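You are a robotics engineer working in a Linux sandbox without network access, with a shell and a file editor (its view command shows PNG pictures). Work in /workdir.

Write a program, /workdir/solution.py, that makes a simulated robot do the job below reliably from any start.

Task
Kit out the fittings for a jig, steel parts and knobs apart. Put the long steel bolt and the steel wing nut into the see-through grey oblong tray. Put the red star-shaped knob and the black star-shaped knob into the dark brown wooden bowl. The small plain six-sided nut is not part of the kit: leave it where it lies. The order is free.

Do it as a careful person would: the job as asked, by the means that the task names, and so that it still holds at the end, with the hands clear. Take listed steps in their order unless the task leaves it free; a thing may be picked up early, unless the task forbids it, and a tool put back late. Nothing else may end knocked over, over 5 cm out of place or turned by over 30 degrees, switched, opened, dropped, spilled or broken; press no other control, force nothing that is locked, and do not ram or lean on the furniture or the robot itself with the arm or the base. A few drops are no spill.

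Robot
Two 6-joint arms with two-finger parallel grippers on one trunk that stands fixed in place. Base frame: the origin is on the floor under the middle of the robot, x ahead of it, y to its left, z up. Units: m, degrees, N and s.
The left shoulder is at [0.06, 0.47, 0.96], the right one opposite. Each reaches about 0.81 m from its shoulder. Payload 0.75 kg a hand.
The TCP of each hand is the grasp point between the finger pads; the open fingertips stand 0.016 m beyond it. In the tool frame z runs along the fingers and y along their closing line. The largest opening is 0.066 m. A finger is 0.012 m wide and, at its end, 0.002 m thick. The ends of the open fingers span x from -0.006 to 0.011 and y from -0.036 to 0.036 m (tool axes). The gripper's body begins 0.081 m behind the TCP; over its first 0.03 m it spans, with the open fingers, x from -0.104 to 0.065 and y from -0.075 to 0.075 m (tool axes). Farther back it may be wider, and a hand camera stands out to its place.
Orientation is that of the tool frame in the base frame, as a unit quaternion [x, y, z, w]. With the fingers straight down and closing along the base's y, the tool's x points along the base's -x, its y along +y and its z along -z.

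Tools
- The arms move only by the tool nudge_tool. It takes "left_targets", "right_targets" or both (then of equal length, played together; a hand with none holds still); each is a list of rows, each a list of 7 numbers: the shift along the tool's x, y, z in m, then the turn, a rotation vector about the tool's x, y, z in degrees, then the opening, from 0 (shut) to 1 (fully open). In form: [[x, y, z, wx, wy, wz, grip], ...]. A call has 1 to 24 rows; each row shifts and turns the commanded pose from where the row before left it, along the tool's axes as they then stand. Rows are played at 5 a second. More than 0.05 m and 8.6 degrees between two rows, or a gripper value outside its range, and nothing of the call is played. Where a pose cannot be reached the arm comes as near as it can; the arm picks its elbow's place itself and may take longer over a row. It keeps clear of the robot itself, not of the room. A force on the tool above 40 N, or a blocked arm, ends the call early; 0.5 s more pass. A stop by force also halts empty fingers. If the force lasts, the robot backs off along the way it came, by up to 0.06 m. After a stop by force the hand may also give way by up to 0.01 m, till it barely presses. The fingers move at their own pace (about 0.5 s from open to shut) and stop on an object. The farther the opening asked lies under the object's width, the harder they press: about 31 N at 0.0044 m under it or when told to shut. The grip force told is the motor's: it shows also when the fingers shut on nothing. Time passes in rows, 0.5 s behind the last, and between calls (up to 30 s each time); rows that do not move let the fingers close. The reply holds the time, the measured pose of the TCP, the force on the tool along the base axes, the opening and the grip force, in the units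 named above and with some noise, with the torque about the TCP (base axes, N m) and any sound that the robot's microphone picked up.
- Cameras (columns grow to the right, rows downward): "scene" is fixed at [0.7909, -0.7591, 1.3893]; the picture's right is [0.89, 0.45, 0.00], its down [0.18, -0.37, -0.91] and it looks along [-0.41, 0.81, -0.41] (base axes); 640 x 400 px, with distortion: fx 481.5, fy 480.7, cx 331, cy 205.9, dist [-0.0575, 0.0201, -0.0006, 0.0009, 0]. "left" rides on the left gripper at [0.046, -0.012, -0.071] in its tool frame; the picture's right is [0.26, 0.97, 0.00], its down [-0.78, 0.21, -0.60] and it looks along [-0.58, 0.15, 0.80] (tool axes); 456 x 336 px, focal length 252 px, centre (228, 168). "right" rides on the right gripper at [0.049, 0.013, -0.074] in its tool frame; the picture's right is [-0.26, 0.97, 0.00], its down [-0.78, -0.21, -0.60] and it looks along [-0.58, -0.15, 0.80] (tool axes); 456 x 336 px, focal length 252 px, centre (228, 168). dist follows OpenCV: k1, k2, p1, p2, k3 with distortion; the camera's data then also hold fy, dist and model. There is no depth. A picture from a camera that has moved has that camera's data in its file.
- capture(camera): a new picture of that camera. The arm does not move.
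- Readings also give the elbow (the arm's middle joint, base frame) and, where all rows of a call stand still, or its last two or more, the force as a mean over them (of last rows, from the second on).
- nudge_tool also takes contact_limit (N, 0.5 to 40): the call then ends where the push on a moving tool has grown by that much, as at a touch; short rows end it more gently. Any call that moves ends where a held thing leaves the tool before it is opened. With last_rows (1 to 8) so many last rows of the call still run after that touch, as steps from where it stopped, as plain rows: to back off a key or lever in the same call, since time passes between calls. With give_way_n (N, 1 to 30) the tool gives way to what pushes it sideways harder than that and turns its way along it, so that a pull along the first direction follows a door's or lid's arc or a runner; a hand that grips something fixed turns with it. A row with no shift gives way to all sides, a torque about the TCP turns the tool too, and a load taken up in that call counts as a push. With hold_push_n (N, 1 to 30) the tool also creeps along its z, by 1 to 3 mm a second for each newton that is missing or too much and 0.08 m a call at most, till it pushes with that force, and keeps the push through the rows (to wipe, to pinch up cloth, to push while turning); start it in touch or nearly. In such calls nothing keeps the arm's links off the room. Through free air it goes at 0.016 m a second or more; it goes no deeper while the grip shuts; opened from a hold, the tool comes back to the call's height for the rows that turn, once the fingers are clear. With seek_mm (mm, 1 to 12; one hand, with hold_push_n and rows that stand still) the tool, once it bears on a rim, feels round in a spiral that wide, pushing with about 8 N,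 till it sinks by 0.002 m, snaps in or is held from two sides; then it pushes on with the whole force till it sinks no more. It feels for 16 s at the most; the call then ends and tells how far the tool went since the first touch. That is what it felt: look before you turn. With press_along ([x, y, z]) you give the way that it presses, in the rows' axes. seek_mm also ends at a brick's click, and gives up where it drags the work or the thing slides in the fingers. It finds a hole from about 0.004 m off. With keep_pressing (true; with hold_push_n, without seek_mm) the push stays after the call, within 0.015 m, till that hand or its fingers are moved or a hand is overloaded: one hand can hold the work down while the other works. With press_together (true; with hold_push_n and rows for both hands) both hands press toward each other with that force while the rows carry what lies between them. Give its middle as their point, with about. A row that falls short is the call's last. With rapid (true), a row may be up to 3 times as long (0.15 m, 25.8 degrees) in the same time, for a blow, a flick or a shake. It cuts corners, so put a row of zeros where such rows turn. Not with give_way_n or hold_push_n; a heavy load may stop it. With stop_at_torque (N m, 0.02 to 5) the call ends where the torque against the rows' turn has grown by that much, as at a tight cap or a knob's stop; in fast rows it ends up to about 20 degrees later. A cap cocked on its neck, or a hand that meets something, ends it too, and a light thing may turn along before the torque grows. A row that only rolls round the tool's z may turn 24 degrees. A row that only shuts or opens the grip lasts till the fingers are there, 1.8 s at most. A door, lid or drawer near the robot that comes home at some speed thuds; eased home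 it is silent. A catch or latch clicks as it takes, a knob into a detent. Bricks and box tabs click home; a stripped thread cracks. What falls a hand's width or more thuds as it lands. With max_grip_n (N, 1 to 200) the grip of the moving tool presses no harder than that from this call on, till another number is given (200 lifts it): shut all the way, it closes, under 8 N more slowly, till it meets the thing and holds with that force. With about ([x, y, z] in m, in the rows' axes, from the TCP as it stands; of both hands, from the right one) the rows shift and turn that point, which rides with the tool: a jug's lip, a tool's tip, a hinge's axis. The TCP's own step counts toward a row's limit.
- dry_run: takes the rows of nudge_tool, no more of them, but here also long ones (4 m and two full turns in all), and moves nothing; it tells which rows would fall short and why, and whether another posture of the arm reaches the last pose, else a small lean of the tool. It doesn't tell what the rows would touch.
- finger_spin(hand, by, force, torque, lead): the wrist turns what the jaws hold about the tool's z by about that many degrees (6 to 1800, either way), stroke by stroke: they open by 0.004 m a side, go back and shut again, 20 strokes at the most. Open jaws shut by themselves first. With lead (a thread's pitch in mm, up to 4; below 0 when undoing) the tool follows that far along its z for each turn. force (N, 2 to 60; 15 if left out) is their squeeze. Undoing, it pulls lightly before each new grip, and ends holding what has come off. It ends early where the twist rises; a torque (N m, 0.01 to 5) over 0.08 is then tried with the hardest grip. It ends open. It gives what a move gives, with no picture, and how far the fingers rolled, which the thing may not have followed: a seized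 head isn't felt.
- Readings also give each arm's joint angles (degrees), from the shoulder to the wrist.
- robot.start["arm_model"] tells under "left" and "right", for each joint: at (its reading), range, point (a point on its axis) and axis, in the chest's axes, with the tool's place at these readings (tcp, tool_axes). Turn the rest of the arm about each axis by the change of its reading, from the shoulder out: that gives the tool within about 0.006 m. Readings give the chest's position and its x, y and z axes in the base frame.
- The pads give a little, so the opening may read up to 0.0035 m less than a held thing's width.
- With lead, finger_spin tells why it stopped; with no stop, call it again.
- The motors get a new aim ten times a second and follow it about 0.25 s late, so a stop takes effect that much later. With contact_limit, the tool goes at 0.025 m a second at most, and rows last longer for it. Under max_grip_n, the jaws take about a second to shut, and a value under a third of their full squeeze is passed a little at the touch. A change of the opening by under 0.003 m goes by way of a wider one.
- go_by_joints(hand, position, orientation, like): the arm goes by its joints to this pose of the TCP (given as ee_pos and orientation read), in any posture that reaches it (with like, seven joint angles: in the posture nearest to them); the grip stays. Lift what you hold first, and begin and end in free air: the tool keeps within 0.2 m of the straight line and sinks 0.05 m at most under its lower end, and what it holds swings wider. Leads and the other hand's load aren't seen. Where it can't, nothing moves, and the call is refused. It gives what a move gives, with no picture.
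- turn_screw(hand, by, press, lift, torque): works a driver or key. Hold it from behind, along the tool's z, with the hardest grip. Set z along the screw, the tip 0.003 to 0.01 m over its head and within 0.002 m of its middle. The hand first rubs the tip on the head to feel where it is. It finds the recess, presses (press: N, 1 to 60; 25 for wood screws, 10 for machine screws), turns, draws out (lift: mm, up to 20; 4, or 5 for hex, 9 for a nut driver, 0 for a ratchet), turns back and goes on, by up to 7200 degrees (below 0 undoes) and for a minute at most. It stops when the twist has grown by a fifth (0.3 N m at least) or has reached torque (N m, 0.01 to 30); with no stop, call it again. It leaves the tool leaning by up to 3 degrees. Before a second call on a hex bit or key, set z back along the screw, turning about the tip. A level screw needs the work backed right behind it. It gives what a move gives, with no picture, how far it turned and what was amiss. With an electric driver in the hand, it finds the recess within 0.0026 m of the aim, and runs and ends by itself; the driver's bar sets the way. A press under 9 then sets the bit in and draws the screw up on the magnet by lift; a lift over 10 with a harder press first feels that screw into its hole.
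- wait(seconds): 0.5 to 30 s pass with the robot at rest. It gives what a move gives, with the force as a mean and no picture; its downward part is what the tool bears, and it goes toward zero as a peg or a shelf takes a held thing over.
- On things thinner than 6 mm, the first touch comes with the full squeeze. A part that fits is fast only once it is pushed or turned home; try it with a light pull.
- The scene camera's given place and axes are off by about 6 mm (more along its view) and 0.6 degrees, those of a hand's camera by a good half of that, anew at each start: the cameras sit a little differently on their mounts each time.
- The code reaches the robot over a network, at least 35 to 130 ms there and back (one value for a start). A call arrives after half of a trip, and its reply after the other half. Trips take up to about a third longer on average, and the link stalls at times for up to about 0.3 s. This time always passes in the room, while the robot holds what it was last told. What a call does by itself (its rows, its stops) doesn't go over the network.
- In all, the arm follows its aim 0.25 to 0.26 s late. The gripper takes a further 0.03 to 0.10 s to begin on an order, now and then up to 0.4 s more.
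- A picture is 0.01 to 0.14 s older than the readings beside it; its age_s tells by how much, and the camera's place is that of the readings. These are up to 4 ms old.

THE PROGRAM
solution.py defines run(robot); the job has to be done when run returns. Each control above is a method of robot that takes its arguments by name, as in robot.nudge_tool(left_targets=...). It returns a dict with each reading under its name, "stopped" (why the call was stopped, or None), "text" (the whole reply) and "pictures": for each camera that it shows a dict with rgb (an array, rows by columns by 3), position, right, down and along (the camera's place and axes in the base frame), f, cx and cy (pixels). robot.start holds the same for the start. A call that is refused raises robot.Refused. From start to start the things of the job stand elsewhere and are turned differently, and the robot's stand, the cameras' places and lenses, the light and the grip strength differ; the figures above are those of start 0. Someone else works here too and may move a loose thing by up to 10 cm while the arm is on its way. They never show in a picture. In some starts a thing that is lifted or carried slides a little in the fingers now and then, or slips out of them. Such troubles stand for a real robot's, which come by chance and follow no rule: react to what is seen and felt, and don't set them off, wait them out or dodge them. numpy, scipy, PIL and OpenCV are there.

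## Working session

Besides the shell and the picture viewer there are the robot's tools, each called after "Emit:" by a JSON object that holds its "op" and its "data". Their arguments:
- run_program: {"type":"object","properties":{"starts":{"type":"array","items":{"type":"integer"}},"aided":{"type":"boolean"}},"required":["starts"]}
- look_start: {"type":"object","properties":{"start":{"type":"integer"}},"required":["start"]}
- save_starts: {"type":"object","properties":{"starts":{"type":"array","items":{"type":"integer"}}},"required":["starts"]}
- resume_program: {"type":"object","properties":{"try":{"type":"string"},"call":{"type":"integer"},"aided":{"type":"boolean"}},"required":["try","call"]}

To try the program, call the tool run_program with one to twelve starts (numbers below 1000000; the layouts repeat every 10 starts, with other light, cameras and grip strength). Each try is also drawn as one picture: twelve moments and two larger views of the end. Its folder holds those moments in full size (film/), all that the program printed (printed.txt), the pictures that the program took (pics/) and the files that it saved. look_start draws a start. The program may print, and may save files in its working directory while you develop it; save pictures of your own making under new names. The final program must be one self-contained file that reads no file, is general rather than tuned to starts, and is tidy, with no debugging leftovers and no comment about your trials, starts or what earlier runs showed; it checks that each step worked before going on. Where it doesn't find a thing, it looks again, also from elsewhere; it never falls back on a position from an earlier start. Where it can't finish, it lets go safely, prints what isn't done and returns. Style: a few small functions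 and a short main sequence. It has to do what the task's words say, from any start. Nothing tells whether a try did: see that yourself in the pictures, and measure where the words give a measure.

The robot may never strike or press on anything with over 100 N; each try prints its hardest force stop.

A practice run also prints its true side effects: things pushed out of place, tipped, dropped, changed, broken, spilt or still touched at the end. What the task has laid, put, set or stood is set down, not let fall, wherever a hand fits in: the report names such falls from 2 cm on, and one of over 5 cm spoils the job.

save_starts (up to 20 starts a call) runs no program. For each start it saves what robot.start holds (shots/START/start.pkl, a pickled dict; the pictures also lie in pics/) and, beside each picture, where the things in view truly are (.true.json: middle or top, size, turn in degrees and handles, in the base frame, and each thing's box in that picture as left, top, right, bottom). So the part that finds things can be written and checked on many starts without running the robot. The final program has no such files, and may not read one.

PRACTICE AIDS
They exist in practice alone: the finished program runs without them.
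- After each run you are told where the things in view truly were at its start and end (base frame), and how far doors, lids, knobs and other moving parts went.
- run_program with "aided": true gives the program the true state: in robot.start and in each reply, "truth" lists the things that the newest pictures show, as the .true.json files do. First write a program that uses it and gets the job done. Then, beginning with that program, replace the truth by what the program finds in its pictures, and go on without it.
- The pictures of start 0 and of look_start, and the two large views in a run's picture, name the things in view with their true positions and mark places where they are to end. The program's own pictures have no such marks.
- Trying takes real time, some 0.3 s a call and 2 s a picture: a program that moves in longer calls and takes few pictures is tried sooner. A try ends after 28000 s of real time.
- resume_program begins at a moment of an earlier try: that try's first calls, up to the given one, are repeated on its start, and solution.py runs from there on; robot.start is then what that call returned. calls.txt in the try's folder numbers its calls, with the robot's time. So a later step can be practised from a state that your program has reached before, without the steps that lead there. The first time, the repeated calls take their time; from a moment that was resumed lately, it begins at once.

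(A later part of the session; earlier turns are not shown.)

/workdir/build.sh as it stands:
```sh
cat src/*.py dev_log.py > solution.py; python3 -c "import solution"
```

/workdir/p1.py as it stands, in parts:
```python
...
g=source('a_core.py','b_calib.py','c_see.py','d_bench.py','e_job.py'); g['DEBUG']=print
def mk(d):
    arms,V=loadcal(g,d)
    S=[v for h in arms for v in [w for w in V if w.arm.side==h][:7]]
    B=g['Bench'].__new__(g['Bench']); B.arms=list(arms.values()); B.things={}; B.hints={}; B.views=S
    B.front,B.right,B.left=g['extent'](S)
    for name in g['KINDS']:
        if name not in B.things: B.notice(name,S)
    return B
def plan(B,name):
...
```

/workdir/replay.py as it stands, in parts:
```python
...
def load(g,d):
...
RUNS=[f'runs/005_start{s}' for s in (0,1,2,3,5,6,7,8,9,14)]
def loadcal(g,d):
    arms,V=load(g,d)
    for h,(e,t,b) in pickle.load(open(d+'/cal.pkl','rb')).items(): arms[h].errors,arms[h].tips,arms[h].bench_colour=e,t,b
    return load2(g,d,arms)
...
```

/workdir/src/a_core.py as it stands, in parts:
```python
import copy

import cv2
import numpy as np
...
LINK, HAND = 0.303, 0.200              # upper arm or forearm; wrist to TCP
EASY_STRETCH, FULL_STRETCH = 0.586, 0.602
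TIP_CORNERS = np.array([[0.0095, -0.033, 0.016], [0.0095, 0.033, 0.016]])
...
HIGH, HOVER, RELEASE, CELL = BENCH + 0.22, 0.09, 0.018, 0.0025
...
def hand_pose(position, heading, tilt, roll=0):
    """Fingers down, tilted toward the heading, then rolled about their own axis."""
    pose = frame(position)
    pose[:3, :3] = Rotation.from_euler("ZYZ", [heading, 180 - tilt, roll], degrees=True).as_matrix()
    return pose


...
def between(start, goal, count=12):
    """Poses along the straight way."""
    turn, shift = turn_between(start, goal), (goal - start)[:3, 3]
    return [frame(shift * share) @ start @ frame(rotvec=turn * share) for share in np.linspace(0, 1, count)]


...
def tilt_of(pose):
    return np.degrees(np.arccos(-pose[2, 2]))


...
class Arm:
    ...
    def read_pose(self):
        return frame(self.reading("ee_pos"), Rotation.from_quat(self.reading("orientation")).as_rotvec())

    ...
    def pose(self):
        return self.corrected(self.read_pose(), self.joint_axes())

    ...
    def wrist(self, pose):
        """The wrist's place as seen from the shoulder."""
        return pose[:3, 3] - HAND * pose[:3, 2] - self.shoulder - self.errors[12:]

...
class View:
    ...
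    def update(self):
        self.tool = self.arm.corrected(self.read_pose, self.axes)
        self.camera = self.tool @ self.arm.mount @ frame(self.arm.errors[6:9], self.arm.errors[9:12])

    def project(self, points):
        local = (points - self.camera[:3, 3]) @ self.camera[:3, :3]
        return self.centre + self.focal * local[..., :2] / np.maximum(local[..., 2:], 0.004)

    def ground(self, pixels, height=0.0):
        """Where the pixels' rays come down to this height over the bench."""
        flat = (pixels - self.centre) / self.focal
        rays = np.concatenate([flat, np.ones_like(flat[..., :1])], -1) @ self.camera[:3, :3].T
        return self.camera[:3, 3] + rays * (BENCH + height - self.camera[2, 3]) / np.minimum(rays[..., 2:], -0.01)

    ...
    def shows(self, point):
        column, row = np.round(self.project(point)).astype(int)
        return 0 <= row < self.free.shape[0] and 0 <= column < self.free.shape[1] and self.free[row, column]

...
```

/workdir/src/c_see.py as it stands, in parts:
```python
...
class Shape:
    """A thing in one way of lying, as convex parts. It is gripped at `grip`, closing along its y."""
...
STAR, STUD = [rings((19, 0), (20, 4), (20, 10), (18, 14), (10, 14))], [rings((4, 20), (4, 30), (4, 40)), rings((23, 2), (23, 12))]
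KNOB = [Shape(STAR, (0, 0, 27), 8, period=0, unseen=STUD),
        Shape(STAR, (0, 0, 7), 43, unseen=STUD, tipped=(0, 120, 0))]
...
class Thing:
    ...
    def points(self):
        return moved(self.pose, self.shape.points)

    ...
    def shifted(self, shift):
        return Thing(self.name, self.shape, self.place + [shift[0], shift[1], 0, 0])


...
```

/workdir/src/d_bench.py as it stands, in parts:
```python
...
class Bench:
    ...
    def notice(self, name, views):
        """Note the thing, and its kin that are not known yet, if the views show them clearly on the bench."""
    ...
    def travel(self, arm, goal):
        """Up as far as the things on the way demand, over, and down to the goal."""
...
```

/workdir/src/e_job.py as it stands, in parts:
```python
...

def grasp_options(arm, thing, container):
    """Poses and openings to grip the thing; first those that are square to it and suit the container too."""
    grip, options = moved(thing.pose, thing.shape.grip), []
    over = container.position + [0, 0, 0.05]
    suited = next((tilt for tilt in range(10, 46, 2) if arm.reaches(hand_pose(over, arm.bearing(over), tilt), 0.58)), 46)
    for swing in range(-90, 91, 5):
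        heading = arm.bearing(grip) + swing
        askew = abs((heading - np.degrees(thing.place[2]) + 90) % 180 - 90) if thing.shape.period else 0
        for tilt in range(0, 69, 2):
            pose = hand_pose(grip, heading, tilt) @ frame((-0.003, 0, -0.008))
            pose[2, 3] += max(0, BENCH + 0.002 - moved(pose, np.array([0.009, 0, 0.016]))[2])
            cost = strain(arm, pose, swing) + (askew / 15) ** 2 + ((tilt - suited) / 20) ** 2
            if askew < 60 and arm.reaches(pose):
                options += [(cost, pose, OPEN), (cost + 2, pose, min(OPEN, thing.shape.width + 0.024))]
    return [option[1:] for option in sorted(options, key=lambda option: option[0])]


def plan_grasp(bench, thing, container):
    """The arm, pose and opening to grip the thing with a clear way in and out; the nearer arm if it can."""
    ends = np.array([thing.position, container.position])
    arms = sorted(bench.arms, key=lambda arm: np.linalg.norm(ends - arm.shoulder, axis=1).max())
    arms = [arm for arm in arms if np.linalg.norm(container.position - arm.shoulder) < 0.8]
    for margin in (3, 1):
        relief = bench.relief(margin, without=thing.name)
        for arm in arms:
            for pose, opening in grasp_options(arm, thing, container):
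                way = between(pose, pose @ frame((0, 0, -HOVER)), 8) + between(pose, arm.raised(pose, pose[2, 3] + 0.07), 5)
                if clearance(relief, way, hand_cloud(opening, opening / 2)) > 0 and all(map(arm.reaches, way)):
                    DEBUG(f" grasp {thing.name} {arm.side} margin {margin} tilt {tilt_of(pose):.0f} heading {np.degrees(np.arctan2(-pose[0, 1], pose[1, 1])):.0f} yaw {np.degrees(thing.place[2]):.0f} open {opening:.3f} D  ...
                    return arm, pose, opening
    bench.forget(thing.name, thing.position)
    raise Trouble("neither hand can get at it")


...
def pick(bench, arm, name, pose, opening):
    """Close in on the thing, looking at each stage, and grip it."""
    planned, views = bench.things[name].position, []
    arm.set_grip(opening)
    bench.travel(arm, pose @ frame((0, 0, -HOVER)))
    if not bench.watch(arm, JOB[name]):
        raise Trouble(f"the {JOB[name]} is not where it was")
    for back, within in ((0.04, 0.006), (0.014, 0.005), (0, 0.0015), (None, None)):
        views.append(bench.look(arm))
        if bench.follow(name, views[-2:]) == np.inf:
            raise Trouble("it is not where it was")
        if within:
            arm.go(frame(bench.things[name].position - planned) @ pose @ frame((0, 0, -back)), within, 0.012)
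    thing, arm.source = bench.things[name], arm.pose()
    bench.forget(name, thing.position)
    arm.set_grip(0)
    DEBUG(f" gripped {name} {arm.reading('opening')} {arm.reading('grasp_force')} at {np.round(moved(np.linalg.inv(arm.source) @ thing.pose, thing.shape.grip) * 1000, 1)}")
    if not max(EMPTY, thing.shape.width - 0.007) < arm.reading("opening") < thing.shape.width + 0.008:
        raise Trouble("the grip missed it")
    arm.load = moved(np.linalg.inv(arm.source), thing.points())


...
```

```bash
cd /workdir && cat > p3.py <<'E'
from p1 import *
d='runs/005_start2'
B=mk(d); arm=B.arms[1]
L=pickle.load(open(d+'/log.pkl','rb'))
for i,(n,k,o) in enumerate(L[1:]):
    if 'left_ee_pos' in o and o['left_ee_pos'][0]>.68:
        arm.reply=o; p=arm.pose(); r=arm.read_pose()
        print(i+1,n,'read',np.round(r[:3,3]*1000),'tilt %.0f'%g['tilt_of'](r),'corr',np.round(p[:3,3]*1000),'tilt %.0f'%g['tilt_of'](p),'D %.3f Dread %.3f'%(np.linalg.norm(arm.wrist(p)),np.linalg.norm(r[:3,3]-.2*r[:3,2]-arm.shoulder)),o['left_opening'],o['left_joint angles'][3],o['left_wrist_force'])
arms,V=loadcal(g,d); th=B.things['black knob']
for v in V:
    if v.shows(th.position):
        t=g['settle'](th,[v],.004); print(v.call,v.arm.side,np.round(v.camera[:3,3],3),np.round(t.position*1000),'%.2f/%.2f'%(t.score,t.seen))
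E
python3 p3.py | grep -v cand; tail -20 runs/005_start2/printed.txt
```

```text
74 nudge_tool read [ 701.  283. 1112.] tilt 53 corr [ 703.  273. 1126.] tilt 57 D 0.580 Dread 0.578 0.066 46.2 [3.5, -1.9, 7.7]
75 nudge_tool read [ 705.  282. 1081.] tilt 50 corr [ 708.  272. 1095.] tilt 55 D 0.577 Dread 0.575 0.066 47.8 [5.3, -0.9, 6.2]
77 nudge_tool read [ 711.  278. 1043.] tilt 44 corr [ 715.  267. 1056.] tilt 49 D 0.587 Dread 0.585 0.066 41.4 [-15.7, 3.7, -3.3]
78 nudge_tool read [ 711.  278. 1043.] tilt 44 corr [ 715.  267. 1056.] tilt 49 D 0.587 Dread 0.585 0.066 41.6 [2.8, -0.9, 2.2]
80 nudge_tool read [ 737.  274. 1021.] tilt 51 corr [ 739.  264. 1034.] tilt 55 D 0.583 Dread 0.581 0.066 43.9 [-3.4, 1.3, 3.7]
81 nudge_tool read [ 736.  272. 1012.] tilt 50 corr [ 739.  263. 1025.] tilt 55 D 0.581 Dread 0.579 0.066 45.4 [4.1, -1.7, 6.8]
83 nudge_tool read [ 710.  279. 1057.] tilt 48 corr [ 713.  269. 1070.] tilt 52 D 0.579 Dread 0.577 0.066 47.0 [11.1, -3.3, -3.0]
4 right [ 0.31 -0.17  1.23] [804. 236. 930.] 0.56/0.97
8 right [ 0.46 -0.25  1.2 ] [824. 228. 930.] 0.00/0.00
12 right [ 0.49 -0.4   1.21] [764. 216. 930.] 0.00/0.00
27 right [ 0.43 -0.19  1.16] [772. 240. 930.] 0.00/0.00
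52 left [0.48 0.36 1.21] [806. 237. 930.] 0.74/1.00
54 left [0.5  0.38 1.2 ] [806. 236. 930.] 0.73/1.00
59 left [0.49 0.29 1.15] [807. 235. 930.] 0.87/0.63
62 left [0.49 0.22 1.12] [804. 237. 930.] 0.80/1.00
65 left [0.5  0.25 1.08] [800. 238. 930.] 0.78/1.00
72 left [0.55 0.16 1.09] [802. 237. 930.] 0.88/0.81
79 left [0.63 0.26 1.08] [803. 238. 930.] 0.86/1.00
82 left [0.65 0.28 1.03] [801. 238. 930.] 0.93/0.86
```

```bash
cd /workdir && cat > p4.py <<'E'
from p1 import *
g['DEBUG']=lambda t:0
for d in RUNS[int(sys.argv[1])::2]:
    B=mk(d); T={}
    for v in B.views[::-1]:
        for t in v.truth: T[t['name']+str(round(t['centre'][0],1) if 'knob' in t['name'] else '')]=t
    o=[]
    for n,th in B.things.items():
        c=g['moved'](th.pose,(th.shape.points.min(0)+th.shape.points.max(0))/2)
        t=min(T.values(),key=lambda t:np.linalg.norm(c[:2]-t['centre'][:2]))
        a=B.arms[int(n in('bowl','red knob','black knob'))]
        de=np.linalg.norm((c-a.shoulder-a.errors[12:])[:2]); dt=np.linalg.norm((t['centre']-a.shoulder)[:2])
        o.append('%s %.0f%+.0f'%(n[:5],dt*1000,(de-dt)*1000))
    print(d[8:],' '.join(o),[np.round(np.r_[np.degrees(a.errors[:6]),a.errors[12:]*1000],1).tolist() for a in B.arms])
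E
(python3 p4.py 0 > o0.txt 2>&1 & python3 p4.py 1 > o1.txt 2>&1; wait); cat o0.txt o1.txt; python3 - <<'E'
import pickle,json
for s in (0,2,12,7):
    S=pickle.load(open(f'/workdir/shots/{s}/start.pkl','rb'))
    print(s,S['chest position'],S['arm_model']['left']['point'][:2],S['left_elbow'],S['left_joint angles'])
E
```

```text
_start0 tray 614-3 bowl 622-4 red k 485-5 black 724-2 nut 789-0 bolt 455-2 wing  548-0 [[-0.1, -0.2, 0.5, 2.1, 0.2, 1.0, 4.0, -0.6, 3.8], [1.1, 0.2, -0.1, -4.4, 0.7, 0.4, -2.8, 2.0, 0.6]]
_start2 tray 559-7 bowl 734+20 red k 546+20 black 764+22 bolt 652-10 wing  760-8 [[-1.4, -0.1, 0.4, 0.2, 1.8, -1.4, 3.7, -2.0, 0.9], [0.3, 0.8, -1.3, 2.7, -3.8, 1.8, -5.2, 3.0, 2.1]]
_start5 tray 601-1 bowl 584+3 red k 597-68 black 597+6 nut 757+2 wing  515+2 bolt 436+3 [[-0.0, -0.1, -0.2, -1.1, -0.9, 3.6, -2.6, 1.5, -1.2], [-1.2, 0.1, -0.4, 3.8, -0.9, -3.8, 0.7, -1.0, 0.8]]
_start7 tray 572-2 bowl 554-3 red k 465-4 black 721-3 wing  619-3 nut 861-3 bolt 433-4 [[-0.4, -0.0, 0.0, 0.9, 1.6, 0.6, -0.6, -1.1, 1.5], [-0.6, 0.1, 0.1, 1.9, 0.6, -3.6, 0.1, 2.2, 3.0]]
_start9 tray 542+1 bowl 612+2 red k 488+1 black 624+0 nut 772+3 bolt 560+2 wing  472+3 [[0.7, 0.1, -0.1, -1.9, -0.8, -1.5, -0.9, 1.5, 1.9], [1.2, 0.4, -0.5, -3.5, -0.8, -2.9, -1.9, -1.7, 0.9]]
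_start1 tray 612+2 bowl 474+0 red k 429+1 black 593+3 wing  687-1 nut 867-0 [[0.3, 0.2, 0.0, -1.1, -0.3, -0.0, -0.9, -2.0, 2.7], [0.3, 0.1, -0.2, 0.1, -0.4, 1.3, -0.7, 1.1, -0.7]]
_start3 tray 646+5 bowl 563+1 red k 495+5 black 680+5 nut 857+6 bolt 522+4 wing  629+4 [[-0.5, -0.1, 0.2, 2.0, -1.5, 2.0, -0.9, -2.5, 1.1], [-0.5, -0.1, 0.0, 1.1, -0.9, 0.7, -0.6, 2.5, 0.7]]
_start6 tray 469+3 bowl 544-4 red k 404-4 black 527-4 nut 652+5 wing  554+4 bolt 353+5 [[-0.4, 0.1, -0.7, 1.9, -0.6, -0.5, -1.7, -1.2, -1.9], [-1.1, -0.4, 0.5, 2.0, 0.3, -1.2, -0.6, 0.4, 0.8]]
_start8 tray 490-6 bowl 608-4 red k 395-0 black 593-4 nut 771-4 wing  413-6 bolt 439-8 [[-1.0, 0.1, -0.5, 2.5, 2.8, 5.1, 1.1, -0.4, -0.5], [-0.7, -0.2, 0.0, 2.2, 0.6, -3.3, -1.4, -0.2, -0.5]]
_start14 tray 449-10 bowl 610+4 red k 420+3 black 531+2 nut 660-10 wing  595-12 bolt 358-11 [[-0.3, 0.2, -0.2, -2.7, 3.9, 2.6, -0.8, -0.6, 1.4], [0.5, -0.1, -0.2, 0.8, -0.7, 1.2, -2.0, -2.3, 0.6]]
0 [0.0001, 0.0001, 0.96] [[0.06, 0.47, -0.0481], [0.06, 0.47, 0.0]] [0.0216, 0.4718, 1.2644] [0.0, -18.7, 0.0, 88.4, 0.0, 110.6, 0.1]
2 [-0.0002, 0.0, 0.9597] [[0.06, 0.47, -0.048], [0.06, 0.47, 0.0]] [0.1265, 0.3556, 1.2341] [59.6, 14.7, 0.0, 48.4, 0.0, 117.6, 59.5]
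12 [-0.0, 0.0, 0.9601] [[0.06, 0.47, -0.048], [0.06, 0.47, 0.0]] [0.1469, 0.3217, 1.2126] [60.1, 23.2, 0.0, 34.8, 0.0, 122.5, 60.1]
7 [0.0001, 0.0, 0.9599] [[0.06, 0.47, -0.048], [0.06, 0.47, 0.0]] [0.116, 0.3747, 1.2444] [59.5, 9.9, 0.0, 55.3, 0.1, 115.5, 59.4]
```

```bash
cd /workdir && ls -la --time-style=full-iso *.py | awk '{print $7,$9}' | sort | head -40; cat ba3.py | head -70; cat q7.py | head -40
```

```text
17:09:46.360808570 mont.py
17:09:57.348808570 lst.py
17:10:16.100075597 mont2.py
17:13:44.684808570 kin.py
17:15:08.412808570 m3.py
17:15:29.084808570 m4.py
17:16:11.642913172 ba.py
17:21:42.457860756 ba2.py
17:21:42.462775827 ba3.py
17:28:30.343981609 m5.py
17:28:57.036808570 m6.py
17:28:58.772808570 m7.py
17:32:06.324808570 m8.py
17:32:32.476808570 cov.py
17:34:10.116808570 t_collect.py
17:38:02.524808570 q1.py
17:38:30.456808570 q2.py
17:39:54.116808570 q3.py
17:44:52.216619632 q4.py
17:46:36.944808570 replay.py
17:46:36.964808570 q5.py
17:47:38.632808570 q6.py
17:48:05.276808570 q7.py
17:50:16.740808570 q8.py
17:55:58.456808570 r1.py
17:56:12.948808570 r2.py
17:56:36.244808570 r3.py
17:59:05.644808570 r4.py
18:00:06.740808570 q9.py
18:02:34.912808570 dev_log.py
18:09:30.126820406 f1.py
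18:10:01.904808570 f2.py
18:11:21.769658528 solution.py
18:19:04.000808570 r5.py
18:28:42.576241554 p1.py
18:28:42.576808570 p2.py
18:31:07.820808570 p3.py
18:31:50.048808570 p4.py
from ba2 import *
np.set_printoptions(suppress=True,linewidth=160)
for d in sys.argv[1:]:
    V,cams,M=pickle.load(open(d+'/ba2.pkl','rb')); mod=pickle.load(open(d+'/log.pkl','rb'))[0][3]['arm_model']
    for h in ('right','left'):
        I=[i for i,v in enumerate(V) if v['h']==h and sum(len(m[2]) for m in M if i in m[:2])>300]
        def err(x):
            out=[]
            for i in I:
                v=V[i];tp,tR=fk(mod[h],v['q']+np.insert(x[:6],2,0))
                c=tp+tR@(v['off'][0]+x[6:9]/1000)+x[12:15]/1000;R=tR@Rot.from_rotvec(x[9:12],degrees=True).as_matrix()@v['off'][1]
                out.append(np.r_[(cams[i][0]-c)*1000,Rot.from_matrix(cams[i][1]@R.T).as_rotvec(degrees=True)])
            return np.array(out)
        x=least_squares(lambda x:np.r_[(err(x)*[1,1,1,4,4,4]).ravel(),x*np.r_[[.2]*6,[.2]*3,[2]*3,[.1]*3]],np.zeros(15)).x
        print(d,h,'joints',x[:6].round(2),'tool t',x[6:9].round(1),'r',x[9:12].round(2),'base',x[12:].round(1),'rms',err(x).std(0).round(2))
        if '-v' in os.environ.get('O',''):
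          for i,e in zip(I,err(x)):
            v=V[i];c,R=cams[i];E=R@v['cam'][1].T; tcp=c+E@(v['tool'][0]-v['cam'][0])
            print('  tcp',np.round((tcp-v['tool'][0])*1000,1),Rot.from_matrix(E).as_rotvec(degrees=True).round(1),'res',e.round(1),v['q'][4:].round(),np.round(v['F']))
from replay import *
import cv2
C=pickle.load(open('steel.pkl','rb')); rng=np.random.default_rng(int(sys.argv[1]))
def med(x,k,s): return (cv2.medianBlur(np.clip(128+x*s,0,255).astype('u1'),k)-127.5)/s
def steel(T,dist):
    light,warm=T[...,0],T[...,1]; k=int(251*.030/dist)|1
    dl=light-med(light,k,100); dw=warm-med(warm,k,250)
    return dl,dw,np.clip(np.hypot(dl/.4,np.minimum(dw,0)/.14),0,1)
out=[]
for i in rng.choice(len(C),24,replace=False):
    d,n,dist,rgb,T,free,u,w=C[i]; r=int(251*.04/dist)
    cr=lambda x:cv2.resize(cv2.getRectSubPix(x,(2*r,2*r),(float(u),float(w))),(130,130))
    dl,dw,s=steel(T,dist); gr=lambda x:np.dstack([cr(np.clip(x,0,255).astype('u1'))]*3)
    out.append(np.hstack([cr(rgb),gr(128+dw*600),gr(s*255)]))
cv2.imwrite('v/a.png',np.vstack([np.hstack(out[k:k+4]) for k in range(0,24,4)])[...,::-1])
```

```bash
cd /workdir && cat > p5.py <<'E'
from p1 import *
from scipy.optimize import least_squares
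g['DEBUG']=lambda t:0
Arm,frame,hinge,moved=g['Arm'],g['frame'],g['hinge'],g['moved']
def make(variant):
    def corrected(self,read_pose,axes):
        e=self.errors; chain=frame(e[12:15])
        for k,((axis,point),offset) in enumerate(zip(axes,e)):
            if variant=='C' and k>=3: point=read_pose[:3,3]
            chain=chain@hinge(axis,point,offset)
        return chain@read_pose@frame(e[15:18])
    return corrected
VAR={'A':([1,1,1,3,3,3],1e-6,None),'B':([1,1,1,3,3,3],.012,None),'Bp':([1,1,1,3,3,3],.012,.005),'C':([1,1,1,3,3,3],1e-6,None),'D':([2,2,3,3,3,3],1e-6,None),'Dp':([2,2,3,3,3,3],1e-6,.005)}
def fit(arms,views,matches,sp,prior,scale=.7):
    def spots_(ms):
        s=np.concatenate([np.vstack([b.project(a.ground(h))-t,a.project(b.ground(t))-h]) for a,b,h,t in ms]).ravel()
        return np.sign(s)*scale*np.sqrt(np.log1p((s/scale)**2))
    def misfit(x):
        for arm,p in zip(arms,x.reshape(2,-1)): arm.errors=p*sp
        for v in views: v.update()
        firsts=[next(v for v in views if v.arm is a) for a in arms]
        tips=[v.project(moved(v.tool,g['TIP_CORNERS']))-v.arm.tips for v in firsts]
        pr=[np.mean([(v.tool-v.read_pose)[:3,3] for v in views if v.arm is a],0)/prior for a in arms] if prior else []
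        return np.r_[spots_(matches),3*np.ravel(tips),x,np.ravel(pr)]
    x=np.concatenate([np.r_[a.e0/sp[:15],0,0,0] for a in arms])
    r=least_squares(misfit,x,max_nfev=15,ftol=1e-5); misfit(r.x); return r.cost,spots_
for d in RUNS[int(sys.argv[1])::2]:
    arms,V=loadcal(g,d); arms=list(arms.values())
    S=[v for a in arms for v in [w for w in V if w.arm is a][:7]]
    B=g['Bench'].__new__(g['Bench']); B.arms=arms; B.things={}; B.hints={}; B.front,B.right,B.left=g['extent'](S)
    for name in g['KINDS']:
        if name not in B.things: B.notice(name,S)
    for v in V: g['flatten'](v)
    M=[m for k,one in enumerate(V) for other in V[:k] if one in S or other in S for m in g['match'](one,other,10)]
    MS=[m for m in M if m[0] in S and m[1] in S]; ML=[m for m in M if not(m[0] in S and m[1] in S)]
    T={}
    for v in S[::-1]:
        for t in v.truth: T[t['name']+str(round(t['centre'][0],1) if 'knob' in t['name'] else '')]=t
    for a in arms: a.e0=a.errors.copy()
    orig=Arm.corrected; print(d,len(MS),len(ML))
    for name,(js,tt,prior) in VAR.items():
        Arm.corrected=make(name); sp=np.r_[np.radians(js),Arm.SPREAD[6:],[tt]*3]
        cost,spots=fit(arms,S,MS,sp,prior)
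        for v in V: v.update()
        late=np.sqrt(np.mean(spots(ML)**2)); o=[]
        for n in('tray','wing nut','bowl','black knob'):
            th=g['settle'](B.things[n],[v for v in S if v.shows(B.things[n].position)],.004)
            c=moved(th.pose,(th.shape.points.min(0)+th.shape.points.max(0))/2); t=min(T.values(),key=lambda t:np.linalg.norm(c[:2]-t['centre'][:2]))
            a=arms[int(n in('bowl','black knob'))]
            o.append('%+.0f'%(1000*(np.linalg.norm((c-a.shoulder-a.errors[12:15])[:2])-np.linalg.norm((t['centre']-a.shoulder)[:2]))))
        print('  %-3s cost %.0f late %.3f bias'%(name,cost,late),*o,[np.round(np.r_[np.degrees(a.errors[:6]),a.errors[15:]*1000],1).tolist() for a in arms],flush=True)
    Arm.corrected=orig
E
(OMP_NUM_THREADS=1 python3 p5.py 0 > o0.txt 2>&1 & OMP_NUM_THREADS=1 python3 p5.py 1 > o1.txt 2>&1; wait); cat o0.txt o1.txt
```

```text
runs/005_start0 52 123
  A   cost 410 late 0.449 bias -1 +1 -4 -2 [[0.0, -0.1, 0.3, 2.0, 0.2, 1.0, -0.0, -0.0, -0.0], [1.2, 0.2, -0.0, -4.4, 0.7, 0.5, -0.0, -0.0, -0.0]]
  B   cost 335 late 0.444 bias -4 -1 -6 -3 [[-0.0, -0.2, 0.1, 2.0, 0.5, 1.0, -1.5, -0.6, -1.3], [1.1, 0.2, -0.2, -4.5, 1.0, 0.4, -0.2, -1.3, -2.2]]
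  Bp  cost 336 late 0.444 bias -4 -1 -6 -5 [[-0.2, -0.2, 0.1, 2.0, 0.5, 1.0, -1.5, -0.6, -1.3], [1.3, 0.2, -0.2, -4.5, 1.0, 0.4, -0.2, -1.3, -2.2]]
  C   cost 1024 late 0.769 bias +1 +2 -1 -2 [[0.2, 0.0, 0.2, 2.2, 0.4, 1.2, -0.0, 0.0, 0.0], [0.6, 0.7, 1.0, -5.1, -0.9, 0.0, 0.0, 0.0, 0.0]]
  D   cost 409 late 0.449 bias -1 +0 -4 -3 [[-0.2, -0.1, 0.3, 2.0, 0.2, 1.0, -0.0, -0.0, -0.0], [1.4, 0.2, -0.0, -4.4, 0.7, 0.5, -0.0, -0.0, -0.0]]
  Dp  cost 410 late 0.448 bias -1 +1 -4 -4 [[-0.3, -0.1, 0.3, 2.0, 0.2, 1.0, -0.0, -0.0, -0.0], [1.4, 0.2, -0.0, -4.4, 0.7, 0.5, -0.0, -0.0, -0.0]]
runs/005_start2 49 91
  A   cost 207 late 0.406 bias -6 -7 +18 +19 [[-1.3, -0.1, 0.6, 0.2, 1.6, -1.4, -0.0, 0.0, -0.0], [0.3, 0.4, -0.7, 2.8, -4.0, 1.7, -0.0, -0.0, -0.0]]
  B   cost 159 late 0.440 bias -9 -9 +16 +18 [[-1.4, -0.2, 0.4, 0.2, 1.9, -1.4, -0.1, 0.3, -1.7], [0.2, 0.3, -1.1, 2.9, -3.7, 1.7, -1.6, 0.1, -1.4]]
  Bp  cost 162 late 0.440 bias -8 -9 +16 +13 [[-0.9, -0.2, 0.4, 0.2, 1.9, -1.4, -0.1, 0.3, -1.7], [-0.2, 0.3, -1.1, 2.9, -3.7, 1.7, -1.6, 0.1, -1.4]]
  C   cost 880 late 0.835 bias -1 -0 +8 +10 [[-1.4, 0.3, 1.3, 0.1, 0.8, -1.3, 0.0, -0.0, -0.0], [-0.6, -1.2, -3.6, 3.3, -0.5, 2.0, -0.0, -0.0, -0.0]]
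  D   cost 206 late 0.405 bias -7 -7 +18 +18 [[-1.6, -0.1, 0.6, 0.2, 1.6, -1.4, -0.0, 0.0, -0.0], [0.6, 0.4, -0.7, 2.8, -4.0, 1.7, -0.0, -0.0, -0.0]]
  Dp  cost 210 late 0.406 bias -8 -8 +18 +16 [[-1.0, -0.1, 0.6, 0.2, 1.6, -1.4, -0.0, 0.0, -0.0], [-0.0, 0.3, -0.7, 2.8, -4.0, 1.7, -0.0, -0.0, -0.0]]
runs/005_start5 51 141
  A   cost 159 late 0.411 bias -0 +2 +2 +5 [[0.1, 0.0, -0.2, -1.1, -1.0, 3.6, -0.0, -0.0, -0.0], [-1.1, -0.1, -0.1, 3.9, -1.0, -3.8, -0.0, 0.0, -0.0]]
  B   cost 116 late 0.429 bias -3 +1 +1 +4 [[-0.0, -0.1, -0.6, -1.1, -0.5, 3.6, -1.0, -1.3, -2.3], [-1.1, -0.1, -0.2, 3.9, -0.8, -3.8, -0.5, 0.2, -1.0]]
  Bp  cost 117 late 0.428 bias -3 +1 +1 +4 [[0.1, -0.1, -0.6, -1.1, -0.5, 3.6, -1.0, -1.3, -2.3], [-1.3, -0.1, -0.2, 3.9, -0.8, -3.8, -0.5, 0.2, -1.0]]
  C   cost 524 late 0.661 bias -4 -1 +6 +10 [[-0.6, -0.1, -0.5, -1.1, -0.7, 3.3, -0.0, -0.0, -0.0], [-0.7, 0.9, -2.4, 4.3, 0.6, -3.5, -0.0, -0.0, 0.0]]
  D   cost 159 late 0.411 bias +0 +2 +2 +5 [[0.3, 0.0, -0.2, -1.1, -1.0, 3.6, -0.0, -0.0, -0.0], [-1.3, -0.1, -0.1, 3.9, -1.0, -3.8, -0.0, 0.0, -0.0]]
  Dp  cost 159 late 0.412 bias -1 +3 +2 +5 [[0.4, 0.0, -0.2, -1.1, -1.0, 3.6, -0.0, -0.0, -0.0], [-1.4, -0.1, -0.1, 3.9, -1.0, -3.8, -0.0, 0.0, -0.0]]
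runs/005_start7 52 116
  A   cost 240 late 0.378 bias -1 -3 -3 -3 [[-0.4, 0.0, 0.1, 1.0, 1.4, 0.4, -0.0, 0.0, -0.0], [-0.6, 0.0, -0.1, 2.0, 0.8, -3.6, -0.0, -0.0, -0.0]]
  B   cost 121 late 0.309 bias -1 -3 -4 -6 [[-0.4, -0.0, -0.1, 1.0, 1.7, 0.4, -1.9, 1.3, -0.7], [-0.6, -0.0, -0.1, 2.0, 0.9, -3.6, -0.7, -1.5, -0.3]]
  Bp  cost 122 late 0.309 bias -2 -4 -4 -4 [[-0.3, -0.0, -0.1, 1.0, 1.7, 0.4, -1.9, 1.3, -0.7], [-0.6, -0.0, -0.1, 2.0, 0.9, -3.6, -0.7, -1.5, -0.2]]
  C   cost 657 late 0.559 bias +4 +3 +4 +3 [[-0.3, 0.1, 0.6, 1.0, 1.0, 0.5, -0.0, 0.0, 0.0], [-0.3, 0.5, -0.2, 2.1, 0.5, -3.5, -0.0, -0.0, 0.0]]
  D   cost 240 late 0.378 bias -1 -3 -3 -4 [[-0.4, 0.0, 0.1, 1.0, 1.4, 0.4, -0.0, 0.0, -0.0], [-0.6, 0.0, -0.1, 2.0, 0.8, -3.6, -0.0, -0.0, -0.0]]
  Dp  cost 240 late 0.378 bias -1 -3 -3 -4 [[-0.3, 0.0, 0.1, 1.0, 1.4, 0.4, -0.0, 0.0, -0.0], [-0.7, 0.0, -0.1, 2.0, 0.8, -3.6, -0.0, -0.0, -0.0]]
runs/005_start9 51 149
  A   cost 368 late 0.563 bias +0 +0 +1 -1 [[0.8, -0.2, 0.1, -1.8, -0.9, -1.5, -0.0, -0.0, -0.0], [1.3, 0.4, -0.5, -3.4, -0.7, -2.8, -0.0, -0.0, -0.0]]
  B   cost 271 late 0.567 bias -0 -0 -1 -5 [[0.8, -0.4, -0.1, -1.9, -0.5, -1.5, -1.3, -1.5, -2.9], [1.2, 0.4, -0.8, -3.4, -0.3, -2.9, -0.0, -0.5, -2.6]]
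  Bp  cost 271 late 0.567 bias -1 -0 -1 -4 [[0.8, -0.4, -0.1, -1.9, -0.5, -1.5, -1.3, -1.5, -2.9], [1.2, 0.4, -0.8, -3.4, -0.3, -2.9, -0.0, -0.5, -2.6]]
  C   cost 1022 late 0.847 bias -6 -6 -1 -6 [[0.6, -0.6, 0.4, -1.9, -0.8, -1.7, -0.0, -0.0, -0.0], [1.1, 0.7, -0.5, -3.9, -0.9, -3.0, 0.0, 0.0, -0.0]]
  D   cost 367 late 0.563 bias +0 +1 +1 -1 [[0.7, -0.2, 0.1, -1.8, -0.9, -1.5, -0.0, -0.0, -0.0], [1.4, 0.4, -0.5, -3.4, -0.7, -2.8, -0.0, -0.0, -0.0]]
  Dp  cost 367 late 0.563 bias +1 +1 +1 -1 [[0.8, -0.2, 0.1, -1.8, -0.9, -1.5, -0.0, -0.0, -0.0], [1.3, 0.4, -0.5, -3.4, -0.7, -2.8, -0.0, -0.0, -0.0]]
runs/005_start1 55 115
  A   cost 497 late 0.549 bias -1 -3 +0 +3 [[0.3, 0.1, -0.2, -0.9, 0.1, -0.0, 0.0, 0.0, -0.0], [0.4, 0.1, -0.0, 0.0, -0.6, 1.3, -0.0, -0.0, -0.0]]
  B   cost 316 late 0.614 bias -6 -8 -2 -1 [[0.1, -0.1, -0.9, -0.9, 1.0, -0.1, -0.1, 2.6, -5.1], [0.4, -0.1, -0.6, 0.0, 0.2, 1.3, -1.1, -0.3, -4.3]]
  Bp  cost 317 late 0.613 bias -5 -8 -2 +0 [[0.2, -0.1, -0.9, -0.9, 0.9, -0.1, -0.1, 2.5, -5.0], [0.3, -0.1, -0.6, 0.0, 0.1, 1.3, -1.1, -0.3, -4.3]]
  C   cost 488 late 0.548 bias -1 -2 -1 +1 [[0.2, 0.1, -0.3, -1.1, 0.2, -0.1, 0.0, 0.0, -0.0], [0.4, 0.0, -0.4, 0.1, -0.1, 1.3, -0.0, -0.0, -0.0]]
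  D   cost 497 late 0.549 bias -1 -2 +0 +3 [[0.2, 0.1, -0.2, -0.9, 0.1, -0.0, 0.0, 0.0, -0.0], [0.4, 0.1, -0.0, 0.0, -0.6, 1.3, -0.0, -0.0, -0.0]]
  Dp  cost 497 late 0.549 bias -0 -2 +0 +3 [[0.3, 0.1, -0.2, -0.9, 0.1, -0.0, 0.0, 0.0, -0.0], [0.4, 0.1, -0.0, 0.0, -0.6, 1.3, -0.0, -0.0, -0.0]]
runs/005_start3 50 121
  A   cost 289 late 0.442 bias +5 +4 +2 +4 [[-0.5, -0.3, 0.6, 2.1, -1.7, 1.9, -0.0, 0.0, -0.0], [-0.5, -0.1, 0.2, 1.2, -0.9, 0.6, -0.0, -0.0, -0.0]]
  B   cost 150 late 0.365 bias +4 +3 +1 +4 [[-0.5, -0.3, 0.3, 2.1, -1.4, 1.8, -1.4, 2.0, -1.5], [-0.5, -0.1, 0.0, 1.2, -0.8, 0.6, -0.8, -1.0, -0.3]]
  Bp  cost 150 late 0.366 bias +4 +3 +1 +4 [[-0.5, -0.3, 0.3, 2.1, -1.4, 1.8, -1.4, 2.0, -1.5], [-0.4, -0.1, 0.0, 1.2, -0.8, 0.6, -0.8, -1.0, -0.3]]
  C   cost 737 late 0.697 bias +1 +0 -2 +1 [[-0.6, -0.4, -1.0, 2.2, -0.1, 2.0, -0.0, 0.0, -0.0], [-0.7, -0.4, -0.7, 1.3, 0.2, 0.7, -0.0, -0.0, -0.0]]
  D   cost 288 late 0.442 bias +5 +4 +2 +4 [[-0.5, -0.3, 0.6, 2.1, -1.7, 1.9, -0.0, 0.0, -0.0], [-0.5, -0.1, 0.2, 1.2, -0.9, 0.6, -0.0, -0.0, -0.0]]
  Dp  cost 289 late 0.442 bias +6 +4 +1 +3 [[-0.5, -0.3, 0.6, 2.1, -1.7, 1.9, -0.0, 0.0, -0.0], [-0.5, -0.1, 0.2, 1.2, -0.9, 0.6, -0.0, -0.0, -0.0]]
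runs/005_start6 61 175
  A   cost 391 late 0.546 bias +3 +3 -2 -6 [[-0.4, 0.4, -1.5, 2.0, -0.0, -0.5, 0.0, 0.0, -0.0], [-1.0, -0.5, 0.4, 2.2, 0.6, -1.2, -0.0, -0.0, -0.0]]
  B   cost 297 late 0.598 bias +1 +2 -6 -8 [[-0.4, 0.3, -1.6, 2.0, 0.2, -0.5, 0.5, 0.5, -1.7], [-1.1, -0.7, -0.1, 2.2, 1.2, -1.3, -1.4, -0.8, -3.7]]
  Bp  cost 297 late 0.598 bias +2 +2 -6 -8 [[-0.5, 0.3, -1.6, 2.0, 0.2, -0.5, 0.5, 0.5, -1.7], [-1.0, -0.7, -0.1, 2.2, 1.2, -1.3, -1.4, -0.8, -3.7]]
  C   cost 810 late 0.711 bias +4 +4 -1 -3 [[-0.4, 0.5, -1.6, 2.3, 0.1, -0.4, -0.0, 0.0, 0.0], [-0.8, -0.3, 0.7, 2.3, 0.3, -1.1, -0.0, -0.0, 0.0]]
  D   cost 389 late 0.547 bias +3 +3 -3 -5 [[-0.3, 0.4, -1.5, 2.0, -0.0, -0.5, 0.0, 0.0, -0.0], [-1.1, -0.5, 0.4, 2.2, 0.6, -1.2, -0.0, -0.0, -0.0]]
  Dp  cost 390 late 0.547 bias +3 +4 -3 -5 [[-0.5, 0.4, -1.5, 2.0, -0.0, -0.5, 0.0, 0.0, -0.0], [-0.9, -0.5, 0.4, 2.2, 0.6, -1.2, -0.0, -0.0, -0.0]]
runs/005_start8 58 145
  A   cost 250 late 0.434 bias -6 -6 -4 -5 [[-1.0, 0.4, -1.0, 2.5, 3.1, 5.1, 0.0, -0.0, -0.0], [-0.6, -0.2, 0.0, 2.2, 0.6, -3.3, -0.0, 0.0, -0.0]]
  B   cost 217 late 0.463 bias -7 -6 -4 -4 [[-1.1, 0.4, -1.1, 2.5, 3.2, 5.1, 0.0, -1.0, -0.6], [-0.6, -0.2, -0.2, 2.2, 0.8, -3.3, -0.8, 0.4, -0.7]]
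  Bp  cost 218 late 0.463 bias -6 -6 -5 -4 [[-1.0, 0.4, -1.1, 2.5, 3.2, 5.1, 0.0, -1.0, -0.6], [-0.7, -0.2, -0.2, 2.2, 0.8, -3.3, -0.8, 0.4, -0.7]]
  C   cost 969 late 0.712 bias +5 +6 +2 -0 [[-0.4, 1.2, 0.0, 2.5, 1.7, 5.4, 0.0, -0.0, 0.0], [-0.6, -0.2, 0.0, 2.5, 0.4, -3.2, -0.0, -0.0, 0.0]]
  D   cost 249 late 0.435 bias -6 -6 -4 -4 [[-1.1, 0.4, -1.0, 2.5, 3.1, 5.1, 0.0, -0.0, -0.0], [-0.5, -0.2, 0.0, 2.2, 0.6, -3.3, -0.0, 0.0, -0.0]]
  Dp  cost 250 late 0.435 bias -6 -6 -4 -4 [[-1.0, 0.4, -1.0, 2.5, 3.1, 5.1, -0.0, -0.0, -0.0], [-0.6, -0.2, 0.0, 2.2, 0.6, -3.3, -0.0, 0.0, -0.0]]
runs/005_start14 56 147
  A   cost 263 late 0.558 bias -13 -15 +4 +4 [[-0.4, -0.1, -0.3, -2.5, 4.3, 2.6, -0.0, 0.0, -0.0], [0.6, -0.0, -0.1, 0.8, -0.9, 1.1, -0.0, -0.0, 0.0]]
  B   cost 159 late 0.513 bias -13 -15 +3 +2 [[-0.4, -0.1, -0.4, -2.5, 4.4, 2.6, -0.7, 2.0, -1.7], [0.6, 0.0, -0.2, 0.8, -0.8, 1.1, -1.3, -0.5, 0.6]]
  Bp  cost 162 late 0.512 bias -13 -15 +3 +2 [[-0.0, -0.1, -0.4, -2.5, 4.4, 2.6, -0.7, 2.0, -1.7], [0.2, 0.0, -0.2, 0.8, -0.8, 1.1, -1.3, -0.5, 0.6]]
  C   cost 812 late 0.733 bias -2 -2 +0 +0 [[0.2, 0.8, 2.4, -3.0, 1.2, 2.7, 0.0, 0.0, -0.0], [0.3, -0.5, -0.8, 1.0, -0.1, 1.1, -0.0, -0.0, 0.0]]
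  D   cost 262 late 0.558 bias -14 -15 +4 +2 [[-0.6, -0.1, -0.3, -2.5, 4.3, 2.6, -0.0, 0.0, -0.0], [0.7, 0.0, -0.1, 0.8, -0.9, 1.1, -0.0, -0.0, 0.0]]
  Dp  cost 265 late 0.557 bias -13 -15 +4 +2 [[-0.1, -0.1, -0.3, -2.5, 4.3, 2.6, -0.0, 0.0, -0.0], [0.2, -0.0, -0.1, 0.8, -0.8, 1.1, -0.0, -0.0, 0.0]]
```

```bash
cd /workdir && python3 - <<'E'
def sub(f, old, new, count=1):
    s=open(f).read(); assert old in s,(f,old); open(f,'w').write(s.replace(old,new,count))
A='src/a_core.py'; C='src/c_see.py'; J='src/e_job.py'
sub(A,"0.586, 0.602","0.586, 0.604")
sub(C,"Shape(STAR, (0, 0, 27), 8","Shape(STAR, (0, 0, 30), 8")
sub(J,'''def grasp_options(''','''def short_of(pose, back):
    """A pose on the way in to a grasp; a flat hand comes in steeper, which spares the wrist a flip."""
    return pose @ frame((0, 0, -back), (0, np.radians(max(0, tilt_of(pose) - 50)) * back / HOVER, 0))


def grasp_options(''')
sub(J,'''        for tilt in range(0, 69, 2):
            pose = hand_pose(grip, heading, tilt) @ frame((-0.003, 0, -0.008))
''','''        for tilt, shallower in itertools.product(range(0, 71, 2), (0, 0.004)):
            pose = hand_pose(grip, heading, tilt) @ frame((-0.003, 0, -0.008 - shallower))
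''')
sub(J,"((tilt - suited) / 20) ** 2\n","((tilt - suited) / 20) ** 2 + shallower / 0.002\n")
sub(J,"between(pose, pose @ frame((0, 0, -HOVER)), 8)","between(pose, short_of(pose, HOVER), 8)")
sub(J,"bench.travel(arm, pose @ frame((0, 0, -HOVER)))","bench.travel(arm, short_of(pose, HOVER))")
sub(J,"@ pose @ frame((0, 0, -back)), within","@ short_of(pose, back), within")
sub(A,"import copy\n","import copy\nimport itertools\n")
E
cat > p6.py <<'E'
from p1 import *
B=mk('runs/005_start2')
for name in g['JOB']:
    try: plan(B,name)
    except g['Trouble'] as t: print('TROUBLE',name,t)
B=mk('runs/005_start2')
for name,arm in(('wing nut',B.arms[0]),('black knob',B.arms[1])):
    t0=B.things[name]; u=t0.position-arm.shoulder-arm.errors[12:]; u[2]=0; d0=np.linalg.norm(u)
    for d in (.76,.77,.78,.785,.79,.795):
        B.things[name]=t0.shifted(u/d0*(d-d0)); print(d,end='')
        try: g['plan_grasp'](B,B.things[name],B.things[g['JOB'][name]])
        except g['Trouble'] as t: print(' TROUBLE',name,t)
E
python3 p6.py | grep -v cand; sh build.sh
```

```text
 grasp bolt right margin 3 tilt 36 heading 44 yaw 233 open 0.066 D 0.567
 release cost 5.7 tilt 36 load [ 0.01 -0.01  0.01] bottom 0.002 D 0.472 back 0.000 wide -0.004
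    times 0.4 1.1
 grasp wing nut right margin 3 tilt 60 heading 6 yaw 157 open 0.066 D 0.589
 release cost 10.1 tilt 40 load [0.03 0.04 0.01] bottom 0.002 D 0.505 back 0.000 wide -0.013
    times 0.4 1.1
 grasp red knob left margin 3 tilt 46 heading -25 yaw 0 open 0.066 D 0.443
 release cost 21.5 tilt 56 load [-0.02  0.    0.04] bottom 0.023 D 0.577 back 0.008 wide -0.001
    times 0.5 3.6
 grasp black knob left margin 3 tilt 70 heading -17 yaw 0 open 0.066 D 0.596
 release cost 26.3 tilt 60 load [-0.01  0.04  0.05] bottom 0.029 D 0.570 back 0.000 wide 0.000
    times 0.4 3.1
0.76 grasp wing nut right margin 3 tilt 60 heading 6 yaw 157 open 0.066 D 0.596
0.77 grasp wing nut right margin 3 tilt 60 heading 11 yaw 157 open 0.066 D 0.601
0.78 TROUBLE wing nut neither hand can get at it
0.785 TROUBLE wing nut neither hand can get at it
0.79 TROUBLE wing nut neither hand can get at it
0.795 TROUBLE wing nut neither hand can get at it
0.76 grasp black knob left margin 3 tilt 66 heading -17 yaw 0 open 0.066 D 0.578
0.77 grasp black knob left margin 3 tilt 68 heading -17 yaw 0 open 0.066 D 0.584
0.78 grasp black knob left margin 3 tilt 70 heading -17 yaw 0 open 0.066 D 0.590
0.785 grasp black knob left margin 3 tilt 70 heading -17 yaw 0 open 0.066 D 0.595
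0.79 grasp black knob left margin 3 tilt 70 heading -17 yaw 0 open 0.066 D 0.600
0.795 grasp black knob left margin 3 tilt 70 heading -17 yaw 0 open 0.066 D 0.601
```

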